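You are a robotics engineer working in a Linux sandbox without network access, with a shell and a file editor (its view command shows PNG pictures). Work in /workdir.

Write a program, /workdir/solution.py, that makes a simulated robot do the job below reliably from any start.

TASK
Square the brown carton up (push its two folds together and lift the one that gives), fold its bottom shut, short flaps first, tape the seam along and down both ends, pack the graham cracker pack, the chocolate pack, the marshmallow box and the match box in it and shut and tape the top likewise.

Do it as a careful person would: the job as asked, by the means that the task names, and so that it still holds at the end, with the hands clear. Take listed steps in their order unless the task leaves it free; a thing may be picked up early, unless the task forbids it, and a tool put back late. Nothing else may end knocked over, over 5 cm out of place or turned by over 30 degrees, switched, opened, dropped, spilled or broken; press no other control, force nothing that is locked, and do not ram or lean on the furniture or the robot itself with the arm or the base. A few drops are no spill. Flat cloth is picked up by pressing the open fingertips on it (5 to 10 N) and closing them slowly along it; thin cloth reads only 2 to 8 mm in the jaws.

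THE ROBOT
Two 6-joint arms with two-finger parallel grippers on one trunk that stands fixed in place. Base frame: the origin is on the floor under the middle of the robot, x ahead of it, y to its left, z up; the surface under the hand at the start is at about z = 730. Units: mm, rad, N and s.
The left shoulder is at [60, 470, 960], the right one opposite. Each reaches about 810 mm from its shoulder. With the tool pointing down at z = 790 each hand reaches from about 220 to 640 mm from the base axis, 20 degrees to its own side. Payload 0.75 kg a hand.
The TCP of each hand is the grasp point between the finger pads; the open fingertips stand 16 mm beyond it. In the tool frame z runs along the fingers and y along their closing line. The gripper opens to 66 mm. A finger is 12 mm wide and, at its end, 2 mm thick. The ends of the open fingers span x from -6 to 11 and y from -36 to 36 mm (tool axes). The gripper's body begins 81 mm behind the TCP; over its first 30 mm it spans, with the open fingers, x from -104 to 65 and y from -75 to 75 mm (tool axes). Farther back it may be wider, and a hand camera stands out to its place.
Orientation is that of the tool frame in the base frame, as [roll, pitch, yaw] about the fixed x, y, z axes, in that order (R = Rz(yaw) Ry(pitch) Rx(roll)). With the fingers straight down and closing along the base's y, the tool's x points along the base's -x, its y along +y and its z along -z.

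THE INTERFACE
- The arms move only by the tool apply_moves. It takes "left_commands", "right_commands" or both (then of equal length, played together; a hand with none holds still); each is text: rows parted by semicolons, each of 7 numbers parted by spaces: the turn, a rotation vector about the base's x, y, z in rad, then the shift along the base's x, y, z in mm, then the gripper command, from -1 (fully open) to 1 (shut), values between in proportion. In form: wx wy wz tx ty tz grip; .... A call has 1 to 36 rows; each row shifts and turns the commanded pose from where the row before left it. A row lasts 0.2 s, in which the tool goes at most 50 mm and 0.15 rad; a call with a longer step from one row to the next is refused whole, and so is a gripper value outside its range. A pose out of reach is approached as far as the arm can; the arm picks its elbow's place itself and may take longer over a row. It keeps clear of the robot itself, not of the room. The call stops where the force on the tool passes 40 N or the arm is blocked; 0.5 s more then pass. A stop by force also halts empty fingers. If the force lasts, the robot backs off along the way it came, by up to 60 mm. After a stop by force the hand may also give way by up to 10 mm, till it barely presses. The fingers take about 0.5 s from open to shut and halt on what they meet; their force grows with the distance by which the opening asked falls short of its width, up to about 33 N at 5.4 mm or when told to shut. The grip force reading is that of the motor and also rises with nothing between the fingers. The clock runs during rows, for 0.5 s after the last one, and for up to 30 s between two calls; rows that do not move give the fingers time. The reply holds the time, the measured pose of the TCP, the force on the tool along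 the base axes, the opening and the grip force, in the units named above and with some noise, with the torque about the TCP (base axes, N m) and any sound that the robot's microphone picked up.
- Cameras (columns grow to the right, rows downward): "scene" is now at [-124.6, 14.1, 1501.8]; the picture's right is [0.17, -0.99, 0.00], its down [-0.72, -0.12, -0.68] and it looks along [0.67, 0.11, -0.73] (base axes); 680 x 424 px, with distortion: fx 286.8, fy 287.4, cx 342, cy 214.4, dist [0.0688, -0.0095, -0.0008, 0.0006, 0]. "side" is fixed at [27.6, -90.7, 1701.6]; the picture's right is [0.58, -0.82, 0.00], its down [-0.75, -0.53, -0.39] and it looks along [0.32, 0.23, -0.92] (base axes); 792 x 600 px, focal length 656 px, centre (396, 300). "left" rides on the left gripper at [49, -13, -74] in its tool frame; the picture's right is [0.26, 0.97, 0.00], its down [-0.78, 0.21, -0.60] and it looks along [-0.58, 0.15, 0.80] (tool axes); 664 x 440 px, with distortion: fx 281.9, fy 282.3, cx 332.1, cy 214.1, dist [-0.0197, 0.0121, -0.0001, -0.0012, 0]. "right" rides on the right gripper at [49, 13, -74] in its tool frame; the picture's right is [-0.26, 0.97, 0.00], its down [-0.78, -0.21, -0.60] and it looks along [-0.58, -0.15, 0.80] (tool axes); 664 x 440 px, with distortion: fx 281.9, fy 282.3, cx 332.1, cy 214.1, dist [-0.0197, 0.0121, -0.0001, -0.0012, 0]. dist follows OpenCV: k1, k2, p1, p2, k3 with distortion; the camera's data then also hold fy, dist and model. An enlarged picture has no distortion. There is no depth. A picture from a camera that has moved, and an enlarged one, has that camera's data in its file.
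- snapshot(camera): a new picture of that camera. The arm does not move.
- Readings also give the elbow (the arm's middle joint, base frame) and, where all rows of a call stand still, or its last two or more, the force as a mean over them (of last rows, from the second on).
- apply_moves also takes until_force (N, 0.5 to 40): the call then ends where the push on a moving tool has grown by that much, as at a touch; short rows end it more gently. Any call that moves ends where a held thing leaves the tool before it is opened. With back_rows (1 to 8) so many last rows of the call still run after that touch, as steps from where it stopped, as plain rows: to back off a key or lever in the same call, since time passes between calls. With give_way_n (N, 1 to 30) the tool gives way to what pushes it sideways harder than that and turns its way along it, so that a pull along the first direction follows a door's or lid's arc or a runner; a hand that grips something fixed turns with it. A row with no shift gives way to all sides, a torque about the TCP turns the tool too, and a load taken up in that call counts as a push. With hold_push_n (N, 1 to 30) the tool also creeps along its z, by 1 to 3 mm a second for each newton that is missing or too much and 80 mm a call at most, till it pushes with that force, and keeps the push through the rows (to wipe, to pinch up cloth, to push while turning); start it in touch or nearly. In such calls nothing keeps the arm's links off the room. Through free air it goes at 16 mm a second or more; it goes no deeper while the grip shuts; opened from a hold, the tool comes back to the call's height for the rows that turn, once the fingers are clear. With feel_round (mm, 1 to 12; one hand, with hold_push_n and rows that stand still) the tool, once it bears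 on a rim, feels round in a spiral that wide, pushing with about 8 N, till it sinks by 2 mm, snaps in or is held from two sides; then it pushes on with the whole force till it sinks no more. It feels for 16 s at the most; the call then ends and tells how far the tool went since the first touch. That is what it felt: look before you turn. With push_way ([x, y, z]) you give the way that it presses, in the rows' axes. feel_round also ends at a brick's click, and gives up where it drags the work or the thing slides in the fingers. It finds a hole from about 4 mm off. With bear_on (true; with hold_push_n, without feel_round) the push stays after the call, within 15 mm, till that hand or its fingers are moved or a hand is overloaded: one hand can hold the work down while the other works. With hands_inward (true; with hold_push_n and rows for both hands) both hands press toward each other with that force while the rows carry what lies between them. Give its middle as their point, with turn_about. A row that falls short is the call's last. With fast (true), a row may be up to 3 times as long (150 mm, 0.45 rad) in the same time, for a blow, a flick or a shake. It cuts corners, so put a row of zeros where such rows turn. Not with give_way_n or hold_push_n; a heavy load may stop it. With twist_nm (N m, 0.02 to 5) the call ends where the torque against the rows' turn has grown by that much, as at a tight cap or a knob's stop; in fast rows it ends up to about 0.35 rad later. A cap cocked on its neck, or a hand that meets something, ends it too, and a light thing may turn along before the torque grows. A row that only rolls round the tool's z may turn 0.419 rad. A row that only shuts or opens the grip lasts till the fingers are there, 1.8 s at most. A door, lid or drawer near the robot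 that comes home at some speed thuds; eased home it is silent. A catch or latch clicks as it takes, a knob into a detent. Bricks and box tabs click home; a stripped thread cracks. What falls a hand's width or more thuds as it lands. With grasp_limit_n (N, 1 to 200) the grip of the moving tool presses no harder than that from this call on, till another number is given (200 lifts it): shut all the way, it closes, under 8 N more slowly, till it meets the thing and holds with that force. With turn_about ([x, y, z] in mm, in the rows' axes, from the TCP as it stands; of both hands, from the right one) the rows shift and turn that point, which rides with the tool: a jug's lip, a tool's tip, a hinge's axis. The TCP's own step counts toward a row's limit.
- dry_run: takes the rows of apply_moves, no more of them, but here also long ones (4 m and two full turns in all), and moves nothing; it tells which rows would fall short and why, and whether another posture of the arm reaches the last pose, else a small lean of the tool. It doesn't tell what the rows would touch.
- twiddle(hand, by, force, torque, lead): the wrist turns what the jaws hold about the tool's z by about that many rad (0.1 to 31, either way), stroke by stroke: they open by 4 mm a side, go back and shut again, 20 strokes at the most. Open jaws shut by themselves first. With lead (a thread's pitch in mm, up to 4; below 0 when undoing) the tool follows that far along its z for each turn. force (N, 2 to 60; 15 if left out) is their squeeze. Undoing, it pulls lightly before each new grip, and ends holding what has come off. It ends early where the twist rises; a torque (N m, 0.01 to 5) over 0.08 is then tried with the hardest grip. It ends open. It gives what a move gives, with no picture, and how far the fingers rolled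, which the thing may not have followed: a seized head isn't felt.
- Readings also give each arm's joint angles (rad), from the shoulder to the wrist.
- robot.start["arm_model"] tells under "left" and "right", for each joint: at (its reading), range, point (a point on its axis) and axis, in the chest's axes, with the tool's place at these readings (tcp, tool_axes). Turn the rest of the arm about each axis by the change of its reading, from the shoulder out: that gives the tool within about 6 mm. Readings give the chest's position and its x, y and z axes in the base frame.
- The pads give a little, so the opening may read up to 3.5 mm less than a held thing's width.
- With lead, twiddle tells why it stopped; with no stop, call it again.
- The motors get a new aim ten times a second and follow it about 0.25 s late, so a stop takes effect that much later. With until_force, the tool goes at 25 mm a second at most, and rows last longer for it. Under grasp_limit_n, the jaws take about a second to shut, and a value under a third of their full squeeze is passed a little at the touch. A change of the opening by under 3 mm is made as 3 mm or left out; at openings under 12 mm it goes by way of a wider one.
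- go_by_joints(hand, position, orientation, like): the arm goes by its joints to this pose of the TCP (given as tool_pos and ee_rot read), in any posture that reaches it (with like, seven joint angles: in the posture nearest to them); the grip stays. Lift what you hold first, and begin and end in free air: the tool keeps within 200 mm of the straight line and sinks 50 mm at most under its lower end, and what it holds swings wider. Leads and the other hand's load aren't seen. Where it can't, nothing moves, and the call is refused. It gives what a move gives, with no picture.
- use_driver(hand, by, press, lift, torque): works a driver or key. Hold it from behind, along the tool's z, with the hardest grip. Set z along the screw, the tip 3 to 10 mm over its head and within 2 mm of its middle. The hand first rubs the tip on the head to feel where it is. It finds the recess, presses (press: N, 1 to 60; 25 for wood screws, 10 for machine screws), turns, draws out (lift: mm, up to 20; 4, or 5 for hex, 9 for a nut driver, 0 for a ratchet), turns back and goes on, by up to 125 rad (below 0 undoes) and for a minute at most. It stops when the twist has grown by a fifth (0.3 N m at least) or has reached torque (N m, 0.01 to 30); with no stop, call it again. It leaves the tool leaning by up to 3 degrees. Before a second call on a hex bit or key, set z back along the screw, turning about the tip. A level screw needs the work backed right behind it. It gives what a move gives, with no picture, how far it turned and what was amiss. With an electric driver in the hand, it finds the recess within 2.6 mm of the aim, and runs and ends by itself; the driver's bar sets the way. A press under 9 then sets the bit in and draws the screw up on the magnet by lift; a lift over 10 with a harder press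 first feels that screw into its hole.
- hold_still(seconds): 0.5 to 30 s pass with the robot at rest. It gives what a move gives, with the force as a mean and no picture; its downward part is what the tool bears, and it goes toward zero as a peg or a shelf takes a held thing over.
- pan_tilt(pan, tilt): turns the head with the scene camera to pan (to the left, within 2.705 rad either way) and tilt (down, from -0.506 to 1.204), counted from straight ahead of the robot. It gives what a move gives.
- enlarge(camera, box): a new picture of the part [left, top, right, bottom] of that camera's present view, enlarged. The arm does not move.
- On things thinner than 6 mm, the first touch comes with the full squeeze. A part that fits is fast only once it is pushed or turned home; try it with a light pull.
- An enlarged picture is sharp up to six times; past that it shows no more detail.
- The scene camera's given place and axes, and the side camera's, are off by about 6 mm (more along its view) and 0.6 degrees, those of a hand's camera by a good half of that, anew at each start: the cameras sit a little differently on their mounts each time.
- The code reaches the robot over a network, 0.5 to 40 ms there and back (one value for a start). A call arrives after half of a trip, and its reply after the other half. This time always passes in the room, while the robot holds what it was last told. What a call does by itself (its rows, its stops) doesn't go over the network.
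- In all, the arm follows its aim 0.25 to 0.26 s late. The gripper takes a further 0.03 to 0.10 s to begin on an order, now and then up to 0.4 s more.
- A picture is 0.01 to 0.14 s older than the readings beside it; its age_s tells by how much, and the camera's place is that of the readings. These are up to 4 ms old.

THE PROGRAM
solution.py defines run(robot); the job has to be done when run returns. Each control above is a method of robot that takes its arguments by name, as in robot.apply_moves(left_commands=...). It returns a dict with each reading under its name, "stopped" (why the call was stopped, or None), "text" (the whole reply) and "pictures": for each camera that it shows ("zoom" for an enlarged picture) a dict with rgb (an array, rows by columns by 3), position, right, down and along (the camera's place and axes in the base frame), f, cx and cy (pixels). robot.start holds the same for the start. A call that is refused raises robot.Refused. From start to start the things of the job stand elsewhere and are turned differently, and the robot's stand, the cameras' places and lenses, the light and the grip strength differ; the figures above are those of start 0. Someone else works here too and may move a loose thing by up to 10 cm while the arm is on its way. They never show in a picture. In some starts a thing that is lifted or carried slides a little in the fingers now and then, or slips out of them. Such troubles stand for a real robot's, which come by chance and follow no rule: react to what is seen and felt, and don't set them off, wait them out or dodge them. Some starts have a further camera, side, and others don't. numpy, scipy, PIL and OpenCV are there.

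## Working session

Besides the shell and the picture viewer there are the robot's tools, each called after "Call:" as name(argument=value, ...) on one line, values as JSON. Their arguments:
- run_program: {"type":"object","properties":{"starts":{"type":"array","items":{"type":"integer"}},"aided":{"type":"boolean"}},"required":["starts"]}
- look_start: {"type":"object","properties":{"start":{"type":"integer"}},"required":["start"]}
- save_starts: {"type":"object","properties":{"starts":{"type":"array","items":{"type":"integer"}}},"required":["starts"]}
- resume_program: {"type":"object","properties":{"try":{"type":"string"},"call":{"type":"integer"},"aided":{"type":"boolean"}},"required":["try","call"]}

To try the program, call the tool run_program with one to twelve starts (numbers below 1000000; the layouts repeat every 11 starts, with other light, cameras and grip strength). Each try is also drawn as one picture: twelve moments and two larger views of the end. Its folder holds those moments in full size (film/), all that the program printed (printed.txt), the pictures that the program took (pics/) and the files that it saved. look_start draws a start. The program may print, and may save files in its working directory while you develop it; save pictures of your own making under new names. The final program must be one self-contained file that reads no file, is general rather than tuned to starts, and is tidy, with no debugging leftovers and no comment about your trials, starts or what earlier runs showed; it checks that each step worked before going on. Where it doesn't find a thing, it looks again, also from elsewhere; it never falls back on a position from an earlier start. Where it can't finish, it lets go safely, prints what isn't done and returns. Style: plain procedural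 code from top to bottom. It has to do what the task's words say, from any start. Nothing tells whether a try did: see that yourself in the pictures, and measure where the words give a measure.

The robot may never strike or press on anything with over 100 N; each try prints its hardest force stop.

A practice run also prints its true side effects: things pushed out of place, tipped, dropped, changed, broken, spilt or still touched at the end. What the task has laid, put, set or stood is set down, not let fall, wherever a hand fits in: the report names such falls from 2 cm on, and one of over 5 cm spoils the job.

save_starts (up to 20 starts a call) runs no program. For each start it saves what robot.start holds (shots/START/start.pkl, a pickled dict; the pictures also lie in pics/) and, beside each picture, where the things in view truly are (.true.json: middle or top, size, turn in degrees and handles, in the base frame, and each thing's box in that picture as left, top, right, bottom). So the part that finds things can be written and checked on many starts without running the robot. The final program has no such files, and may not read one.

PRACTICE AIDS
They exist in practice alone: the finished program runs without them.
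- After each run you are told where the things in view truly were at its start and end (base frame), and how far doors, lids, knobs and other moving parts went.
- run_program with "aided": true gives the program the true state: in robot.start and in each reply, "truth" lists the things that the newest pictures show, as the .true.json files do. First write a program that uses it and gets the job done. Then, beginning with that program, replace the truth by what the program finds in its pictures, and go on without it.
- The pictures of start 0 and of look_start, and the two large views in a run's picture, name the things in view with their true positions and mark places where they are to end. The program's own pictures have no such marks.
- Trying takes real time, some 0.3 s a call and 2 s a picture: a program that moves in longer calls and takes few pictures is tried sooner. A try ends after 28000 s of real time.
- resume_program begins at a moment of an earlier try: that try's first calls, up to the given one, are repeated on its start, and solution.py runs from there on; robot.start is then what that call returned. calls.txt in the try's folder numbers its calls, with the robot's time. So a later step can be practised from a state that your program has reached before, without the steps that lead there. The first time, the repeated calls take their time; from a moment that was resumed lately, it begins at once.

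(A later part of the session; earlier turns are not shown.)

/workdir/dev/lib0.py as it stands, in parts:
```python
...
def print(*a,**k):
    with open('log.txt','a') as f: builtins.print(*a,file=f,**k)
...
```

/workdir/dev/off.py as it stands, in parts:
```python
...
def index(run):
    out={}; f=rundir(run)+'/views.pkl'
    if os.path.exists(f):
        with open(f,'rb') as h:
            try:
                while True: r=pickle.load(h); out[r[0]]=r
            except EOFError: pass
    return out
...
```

```bash
cd /workdir; python3 dev/tapestat.py 105 | cut -c1-170 | grep -v TROUBLE; python3 - <<'E'
exec(open('/workdir/dev/off.py').read())
for run in ('105_start66','105_start65'):
    ix=index(run)
    print(run,[(c,r[1]) for c,r in ix.items()][-32:])
ix=index('105_start66')
for c,r in list(ix.items())[-32:]:
    g=[(t.get('centre'),t.get('yaw'),t.get('tilt')) for n,t in r[3].items() if 'gun' in n]
    if g: print(c,r[1],g)
E
```

```text
105_27 dn s-2.8 p7 u y-5 z-8/-20 q-1.04 R1| s-5.5 d14r t y-8 z26/12 q-0.23 R3| t y-11 z23/12 q-0.65 R8| p0r d y-4 z-44/-74 q1.17 R1| 
105_27 up s-1.0 p6r u y-0 z-9/-13 q-0.80 R2S| s-3.2 d5r t y-11 z17/13 q-0.21 R3| t y-11 z14/12 q-0.69 R7| p4r d y-7 z-40/-65 q1.01 R2S| 
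105_56 dn s2.2 p2r u y-5 z-8/-4 q-0.92 R2| s1.8 d-4r t y-2 z7/12 q-0.17 R3| t y-5 z5/12 q-0.66 R8| p4r d y-5 z-48/-56 q0.77 R1| 
105_56 up s2.0 p3r u y-2 z-9/-6 q-0.90 R2| s1.0 d-1r t y+1 z7/12 q0.01 R3| t y+0 z6/11 q-0.27 R8| p5r d y-1 z-41/-49 q1.10 R1| 
105_61 dn s-0.5 p3 u y+2 z-8/-8 q-0.90 R2| s-3.0 d-1r t y+1 z10/11 q-0.17 R3| t y+0 z8/11 q-0.74 R8| p4r d y-1 z-42/-54 q0.90 R1| 
105_61 up s-0.2 p3r u y+2 z-10/-9 q-0.90 R2| s-2.8 d2r t y+0 z11/12 q-0.09 R3| t y+0 z10/11 q-0.49 R8| p6r d y+5 z-36/-50 q0.92 R1| 
105_64 dn s0.5 p2r u y+3 z-9/-6 q-0.87 R1| s-1.5 d-1 t y+0 z9/11 q-0.14 R4| t y+0 z6/11 q-0.78 R8| p4r d y+2 z-42/-59 q0.89 R1| 
105_64 up s0.0 p3r u y+2 z-12/-12 q-0.92 R2S| s-1.5 d2r t y+1 z11/11 q-0.09 R3| t y+3 z11/11 q-0.43 R8| p5r d y+3 z-38/-57 q1.08 R3S| 
105_67 dn s2.0 p5 u y+1 z-8/-6 q-0.80 R2| s-0.8 d2r t y-4 z11/11 q-0.07 R3| t y-4 z9/11 q-0.50 R8| p4r d y-7 z-40/-54 q0.92 R1| 
105_67 up s0.5 p4r u y+1 z-9/-6 q-0.85 R2| s-1.5 d-1r t y-6 z9/11 q-0.07 R3| t y-9 z8/11 q-0.37 R8| p6r d y-8 z-40/-52 q1.01 R1| 
105_68 dn s0.2 p8 u y-6 z-9/-8 q-1.16 R2| s-1.0 d2r t y-2 z12/11 q-0.19 R3| t y+2 z9/12 q-0.68 R8| p5r d y-0 z-37/-59 q0.91 R2| 
105_68 up s-1.0 p4r u y+3 z-9/-7 q-0.79 R2| s-3.0 d-1r t y-2 z10/11 q-0.10 R3| t y+0 z9/12 q-0.57 R8| p7r d y+2 z-36/-54 q1.17 R3S| 
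105_69 dn s-1.0 p2r u y-8 z-10/-6 q-0.87 R1| s-1.8 d-1r t y+0 z8/12 q-0.23 R3| t y-2 z8/12 q-0.78 R8| p3r d y+0 z-46/-58 q0.95 R1| 
105_69 up s-0.5 p2r u y-2 z-10/-8 q-0.86 R2| s-2.2 d-1r t y-2 z9/12 q-0.13 R3| t y-1 z9/11 q-0.56 R8| p6r d y+0 z-41/-48 q1.16 R1| 
105_70 dn s-2.2 p7 u y-6 z-10/-9 q-0.99 R2| s-2.8 d2 t y-1 z13/11 q-0.12 R4| t y+3 z8/11 q-0.59 R8| p7r d y-2 z-32/-62 q1.05 R1| 
105_70 up s-1.2 p7r u y-3 z-10/-11 q-0.97 R2S| s-3.2 d5r t y-0 z14/11 q-0.07 R3| t y+0 z12/12 q-0.40 R8| p8r d y+5 z-28/-59 q0.99 R2S| 
105_71 dn s-2.8 p2 u y-1 z-9/-15 q-0.77 R2| s-6.0 d8 t y-5 z19/12 q-0.15 R4| t y-8 z17/12 q-0.62 R8| p2r d y-9 z-40/-63 q0.96 R1| 
105_71 up s-3.2 p3r u y-2 z-10/-11 q-0.81 R2| s-5.5 d2r t y-9 z13/13 q-0.15 R3| t y-14 z12/13 q-0.68 R8| p7 d y-12 z-36/-54 q1.08 R2S| 
105_72 dn s-1.2 p1r u y-4 z-6/-3 q-0.72 R1| s-2.2 d-1r t y+1 z9/11 q-0.16 R3| t y-1 z8/12 q-0.69 R8| p5r d y+1 z-41/-55 q0.96 R1| 
105_72 up s-1.2 p3r u y-0 z-13/-12 q-0.88 R2S| s-2.2 d2r t y-0 z11/12 q-0.08 R3| t y-1 z11/11 q-0.09 R8| p4r d y-0 z-40/-50 q0.85 R1| 
105_start66 [(263, 'scene'), (267, 'scene'), (286, 'scene'), (287, 'scene'), (296, 'right'), (303, 'right'), (327, 'scene'), (328, 'scene'), (329, 'scene'), (331, 'right'), (333, 'scene'), (334, 'scene'), (335, 'scene'), (337, 'right'), (339, 'scene'), (340, 'scene'), (341, 'scene'), (343, 'right'), (345, 'scene'), (346, 'scene'), (347, 'scene'), (349, 'right'), (351, 'scene'), (352, 'scene'), (353, 'scene'), (355, 'right'), (357, 'scene'), (358, 'scene'), (359, 'scene'), (361, 'right'), (363, 'scene'), (364, 'scene')]
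105_start65 [(56, 'scene'), (60, 'right'), (67, 'right'), (83, 'scene'), (84, 'scene'), (85, 'scene'), (91, 'left'), (98, 'left'), (110, 'scene'), (114, 'scene'), (135, 'scene'), (160, 'scene'), (165, 'left'), (171, 'left'), (180, 'scene'), (184, 'scene'), (189, 'left'), (193, 'left'), (206, 'left'), (219, 'scene'), (220, 'scene'), (221, 'scene'), (222, 'scene'), (240, 'scene'), (280, 'scene'), (281, 'scene'), (283, 'scene'), (285, 'scene'), (287, 'scene'), (289, 'scene'), (291, 'scene'), (293, 'scene')]
263 scene [([462.0, -465.0, 759.0], 55.0, 0)]
296 right [([462.0, -465.0, 759.0], 55.0, 0)]
303 right [([462.0, -465.0, 759.0], 55.0, 0)]
331 right [([744.0, -544.0, 757.0], 175.0, 176)]
337 right [([744.0, -548.0, 758.0], 175.0, 174)]
343 right [([745.0, -548.0, 757.0], 175.0, 176)]
349 right [([745.0, -550.0, 757.0], 174.0, 176)]
355 right [([745.0, -553.0, 757.0], 174.0, 174)]
361 right [([746.0, -553.0, 757.0], 174.0, 176)]
```

```bash
cd /workdir; ls; wc -l src/*.py
```

```text
__pycache__
dev
pics
runs
shots
solution.py
src
start0
  102 src/1kin.py
  314 src/2core.py
  238 src/3see.py
  116 src/4survey.py
  246 src/5things.py
  161 src/6square.py
  195 src/7flaps.py
  226 src/8atape.py
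  112 src/8bturn.py
   84 src/8cpack.py
   27 src/8drun.py
   76 src/9dev.py
 1897 total
```

```bash
cd /workdir; cat src/4survey.py; cat src/6square.py
```

```text
# ---------------------------------------------------------------- taking stock

PARKED = {'left': (vec(260, 520, 1050), DOWN), 'right': (vec(260, -520, 1050), DOWN)}
LENS = {'left': vec(49, -13, -74), 'right': vec(49, 13, -74)}
GAZE = {'left': vec(-0.40, 0.10, 0.91), 'right': vec(-0.40, -0.10, 0.91)}
SIDE = {'left': 1, 'right': -1}
PACK_SQUEEZE, FULL_SQUEEZE = 12, 200


def parked(hand):
    return np.linalg.norm(aim(hand)[0] - PARKED[hand][0]) < 15


def park(*hands):
    for hand in hands:
        if not parked(hand):
            travel(hand, PARKED[hand])


def withdraw():
    """Let go, and take both hands up and away."""
    jaws(66, 66, grasp_limit_n=FULL_SQUEEZE)
    for hand in HANDS:
        p, R = aim(hand)
        ways = ({hand: [(p + way, R)]} for way in (70 * Z, 70 * unit(Z - R[:, 2]), -70 * R[:, 2], 20 * Z))
        if not parked(hand):
            play(next(filter(None, (plan(way, 12) for way in ways)), {hand: [state[hand]['q']]}))
    park(*HANDS)


def insist(step, *arguments):
    """Do a step that begins with a new look; after trouble, get clear and begin it anew."""
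    for _ in range(3):
        try:
            return step(*arguments)
        except Trouble as trouble:
            note('   TROUBLE', repr(trouble), where(trouble)); dlook(w=900, tag='trouble')
            print('Trying again, as %s.' % trouble)
            withdraw()
    return step(*arguments)


def viewpoint(hand, place, target, roll):
    """The fingertip pose that puts a hand's camera at a place, with a target in the free part of its picture."""
    R = frame(target - place, Y) @ turn(Z, roll) @ frame(GAZE[hand], Y).T
    return place + R @ (TIP * Z - LENS[hand]), R


def view_from(hand, places, target):
    """Take a parked hand's camera to one of these places for a picture of a target; None if it gets to none."""
    poses = [viewpoint(hand, place, target, roll) for place in places for roll in range(0, 360, 30)]
    poses = [pose for pose in poses if ease(hand, pose) > 0 and clear(hand, [posture(hand, pose)])]
    if not poses:
        return None
    travel(hand, max(poses, key=lambda pose: min(ease(hand, pose), 0.25)))
    view = hand_view(hand)
    park(hand)
    return view


def looks(point, width):
    """Views of a place, as they are asked for: from the head, close and wide, then from the hands that are free."""
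    yield scene_view(point, width)
    yield scene_view(point, 1.5 * width)
    for hand in sorted(filter(parked, HANDS), key=lambda hand: -SIDE[hand] * point[1]):
        view = view_from(hand, [vec(x, point[1] + SIDE[hand] * y, 1100) for x in (380, 300) for y in (60, 160)], point)
        if view:
            yield view


def find_flat():
    """The flat carton's pose: the middle of its left fold, and the yaw of the way to the right one."""
    for view in looks(vec(400, -60, TABLE), 900):
        for middle, long, short, yaw in blobs(view, 'card', 8, fill=7, least=19):
            if 340 < long < 440 and 170 < short < 310:
                yaw = yaw % 180 - 180
                guess = np.r_[middle - 195 * (turn(Z, yaw) @ X)[:2], yaw]
                pose, _, count = fit_outlines([(view, 0, *rim(view, ('card',)))], lambda pose: [placed(lying(2), pose)], guess, (20, 20, 5))
                if count > 50:
                    return pose, view
    raise Trouble('the flat carton is not in sight')


def survey():
    """Look at the flat carton from many postures, to learn where the hands and the cameras truly are."""
    jaws(66, 66)
    park(*HANDS)
    state['robot'].pan_tilt(pan=-0.04, tilt=0.9)
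    state['scene'] = as_view('scene', state['robot'].snapshot(camera='scene')['pictures']['scene'])
    for _ in range(3):
        flat, overview = find_flat()
        middle, views = placed(195 * X, flat), [overview]
        for hand in HANDS:
            places = [vec(x, SIDE[hand] * y, z) for x, y, z in ((250, 0, 1020), (300, 170, 1040), (460, 120, 1060), (390, -40, 1080))]
            poses = [viewpoint(hand, place, middle, roll) for place in places for roll in range(0, 360, 45)]
            options = [q for q in (posture(hand, pose) for pose in poses) if q is not None and clear(hand, [q])]
            chosen = options[:1]
            while len(chosen) < 10:
                chosen.append(max(options, key=lambda q: min(np.abs((q - c) * vec(2, 2, 2, 2, 2, 1)).sum() for c in chosen)))
            while chosen:
                chosen.sort(key=lambda q: -np.abs(q - state[hand]['q']).max())
                way = blend(state[hand]['q'], chosen.pop())
                if clear(hand, way) and play({hand: way}):
                    views.append(hand_view(hand))
            park(hand)
        if np.abs(find_flat()[0] - flat).max() < 6:
            break
    numbers, doubt, count = calibrate(views, flat)
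    note('calibrated', len(views), count, 'flat', numbers[:3], 'offsets', np.degrees(numbers[3:15]), 'scene', numbers[27:30], np.degrees(numbers[30:]))
    for hand in HANDS:
        state[hand]['q'] = state[hand]['q'] + joint_offset[hand]
    need(count > 40 * len(views), 'the cameras do not agree about the carton')
    state['edge'] = np.median(PLAN[0, table_top(overview)[np.abs(PLAN[:, 0, 1] + 60) < 200].argmax(axis=1), 0])
    note('edge', state['edge'])


# ---------------------------------------------------------------- squaring the carton up

BENCH = vec(385, 55, -90)


def edgewise(toward, lean):
    """Tool orientation that leans on the fingers' edge, the tips ahead and the camera on top."""
    return frame(leaning(toward, lean), np.cross(toward, Z))


def find_tube(guess):
    """The lying tube's pose and the angle of its short walls, which are near a guess."""
    view = scene_view(placed(vec(140, 0, 60), guess), 750)
    rims = [(view, 0, *rim(view, ('card',), ('table', 'paper')))]
    fits = [fit_outlines(rims, lambda numbers: [placed(lying(numbers[3]), numbers)], guess + vec(0, 0, 0, more), (20, 20, 5, 15))
            for more in (0, -25, 15)]
    numbers, doubt, count = max(fits, key=lambda fit: fit[2])
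    note('   tube', numbers, doubt, count, len(rims[0][2]), 'true', true_tube())
    need(count > 45 and doubt.max() < 4, 'the carton is not where it was')
    return numbers


def drag():
    """Slide the flat carton under two fingertips to where both hands can work on it."""
    for _ in range(7):
        flat = find_flat()[0]
        note('   flat', flat, true_tube())
        if np.all(np.abs(flat - BENCH) < (16, 16, 4.5)):
            return flat
        for lean in (10, 14, 18, 22):
            tips = [{hand: (placed(vec(along, 0, 10), flat + (BENCH - flat) * part), edgewise(-SIDE[hand] * Y, lean))
                     for hand, along in zip(HANDS, (35, 325))} for part in np.linspace(0, 1, 6)]
            if all(posture(hand, (p - 12 * SIDE[hand] * Y, R)) is not None for pair in tips for hand, (p, R) in pair.items()):
                break
        jaws(0, 0)
        for hand in HANDS:
            travel(hand, raised(tips[0][hand], 70))
        move(**{hand: raised(tips[0][hand], 8) for hand in HANDS}, step=15)
        need(creep({hand: -Z for hand in HANDS}, 30, give=6), 'the fingers do not find the carton')
        rep('   on it')
        deeper = {hand: np.clip((35 - np.linalg.norm(force(hand))) / 4, 0, 4) for hand in HANDS}
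        depth = {hand: (aim(hand)[0] - tips[0][hand][0])[2] - deeper[hand] for hand in HANDS}
        move(**{hand: [raised(pair[hand], depth[hand]) for pair in tips] for hand in HANDS}, step=10)
        move(**{hand: (aim(hand)[0] + np.clip(lag(hand), -8, 8) * vec(1, 1, 0), aim(hand)[1]) for hand in HANDS}, step=4)
        rep('   dragged')
        move(**{hand: raised(tips[-1][hand], 70) for hand in HANDS}, step=10)
        park(*HANDS)
    raise Trouble('the flat carton does not follow the fingers')


def squeeze_open(flat, height):
    """Push the folds together, the right one at a height, and lift that one. Returns the path of its hand if it gave."""
    across = turn(Z, flat[2]) @ X
    stop, fold = placed(-21 * X, flat), placed((LENGTH + WIDTH + 16) * X, flat)
    hook = frame(leaning(-across, 25), -across)
    outer = -33 * hook[:, 1]
    ready = {'left': (stop + 10 * Z, edgewise(across, 18)), 'right': (fold - outer + 10 * Z, hook)}
    jaws(0, 66)
    for hand in HANDS:
        travel(hand, raised(ready[hand], 90))
    move(**ready, step=20)
    settle(*HANDS)
    need(creep({hand: -Z for hand in HANDS}, 26), 'the fingers do not find the table')
    rep('   table')
    table = tip('right')[2]
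    go('right', ((fold - outer) * vec(1, 1, 0) + (table + height) * Z, hook), step=5)
    settle('right', within=0.5)
    need(creep({'right': -across}, 62, step=2.5), 'the fingers do not find the folds')
    rep('   folds')
    stop, hinge, span = aim('left')[0], tip('right') - WIDTH * across - 5.6 * Z, np.linalg.norm(tip('right') + outer - tip('left'))
    note('   height', tip('right')[2] - table, 'span', span)

    def lifted(angle, push):
        return hinge + (WIDTH - push) * (np.cos(np.radians(angle)) * across + np.sin(np.radians(angle)) * Z), hook

    def backing(push, lean=18):
        return stop + push * across + (lean - 18) * 0.2 * Z, edgewise(across, lean)

    gave = move(left=[backing(8), backing(14), backing(14), backing(11)],
                right=[lifted(3, 11), lifted(7, 18), lifted(14, 18), lifted(24, 14)], step=3)
    rep('   24'); note('   span', np.linalg.norm(tip('right') + outer - tip('left')) - span)
    if gave and np.linalg.norm(tip('right') + outer - tip('left')) < span - 4:
        return lifted, backing
    move(left=backing(-6), right=lifted(1, -8), step=8)
    return None


def square():
    """Open the flat carton, and bend it past square for long enough that it rests square."""
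    for height in (10, 8.5, 11.5, 7, 10):
        flat = drag()
        paths = squeeze_open(flat, height)
        if paths:
            break
        move(**{hand: raised(aim(hand), 90) for hand in HANDS})
        park(*HANDS)
    need(paths, 'the folds do not give')
    lifted, backing = paths
    move(left=[backing(6, 26), backing(5, 35)], right=[lifted(32, 12), lifted(45, 11)], step=8)
    go('right', [lifted(angle, push) for angle, push in ((55, 11), (65, 12), (75, 14), (84, 16), (90, 17))], step=8)
    rep('   90')
    go('left', [raised(backing(-6, 35), 8), raised(backing(-30, 30), 70), raised(backing(-170, 18), 220)], step=15)
    go('right', [lifted(angle, push) for angle, push in ((98, 17), (106, 15), (114, 12), (122, 9), (130, 7), (137, 6))], step=8)
    rep('   135')
    state['robot'].hold_still(seconds=10)
    shift('right', 130 * Z, step=25)
    park(*HANDS)
    *pose, angle = find_tube(np.r_[flat, 90])
    need(angle > 70, 'the carton does not stay square')
    state['box'] = np.r_[placed((LENGTH + WIDTH * np.cos(np.radians(angle))) / 2 * X, pose)[:2], pose[2]]


def is_standing():
    """Get clear, and see whether the tube stands on its flaps or lies on its side."""
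    park(*HANDS)
    upended, (x, y, yaw) = see_carton([np.array(lying(90)) - LENGTH / 2 * X, standing(UPENDED, 0, 0)], 90)
    state['box'] = vec(x, y, yaw % 180 - 180)
    state.pop('bulk', None)
    if upended:
        stands(box=vec(x, y, (yaw + 120) % 180 - 120), rim=UPENDED, short=0, long=0)
    return upended


def stand_up():
    """Pinch the upper bottom flap, and set the tube down on its top flaps."""
    if is_standing():
        return
    middle, pinch = placed((WIDTH / 2 + 3) * Z, state['box']), vec(0, -95, WIDTH / 2 + 2)
    facing, final = state['box'][2], FLAP_STATION[2] - 180
    goal = placed(0 * Z, FLAP_STATION)
    aside = goal - 45 * Y

    def hanging(place, yaw, pitch, clearance):
        attitude = turn(Z, yaw) @ turn(X, -pitch)
        centre = np.array(place)
        centre[2] = TABLE + 132 * np.sin(np.radians(pitch)) + 82 * np.cos(np.radians(pitch)) + clearance
        return centre + attitude @ pinch, attitude @ frame(Y, -Z)

    inward, R = turn(Z, facing) @ Y, hanging(middle, facing, 25, 0)[1]
    on_flap = middle + turn(Z, facing) @ pinch
    jaws(right=56)
    travel('right', (on_flap - 65 * inward + 100 * Z, R))
    go('right', [(on_flap - 65 * inward + 8 * Z, R), (on_flap, R)], step=15)
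    settle('right')
    state['right']['gap'] = 0
    go('right', (on_flap + 45 * inward - 45 * R[:, 2], R), step=6)
    jaws(right=0)
    need(gap('right') > 0.5, 'the fingers missed the flap')
    go('right', hanging(middle, facing, 25, 30), step=12)
    parts = np.linspace(0, 1, 7)[1:]
    tipping = [hanging(middle + (aside - middle) * part ** 0.5, facing + (-135 - facing) * part ** 2, 25 + 65 * part, 32) for part in parts]
    turning = [hanging(aside + (goal - aside) * part ** 2, -135 + (final + 135) * part, 90, 32 - 8 * part) for part in parts]
    need(go('right', tipping + turning, step=20), 'the carton slipped')
    go('right', hanging(goal, final, 90, 0), step=6)
    rep('   stood', 'right')
    jaws(right=40)
    shift('right', 75 * Z)
    stands(box=FLAP_STATION, rim=UPENDED, short=0, long=0)
    need(is_standing(), 'the carton does not stand')
```

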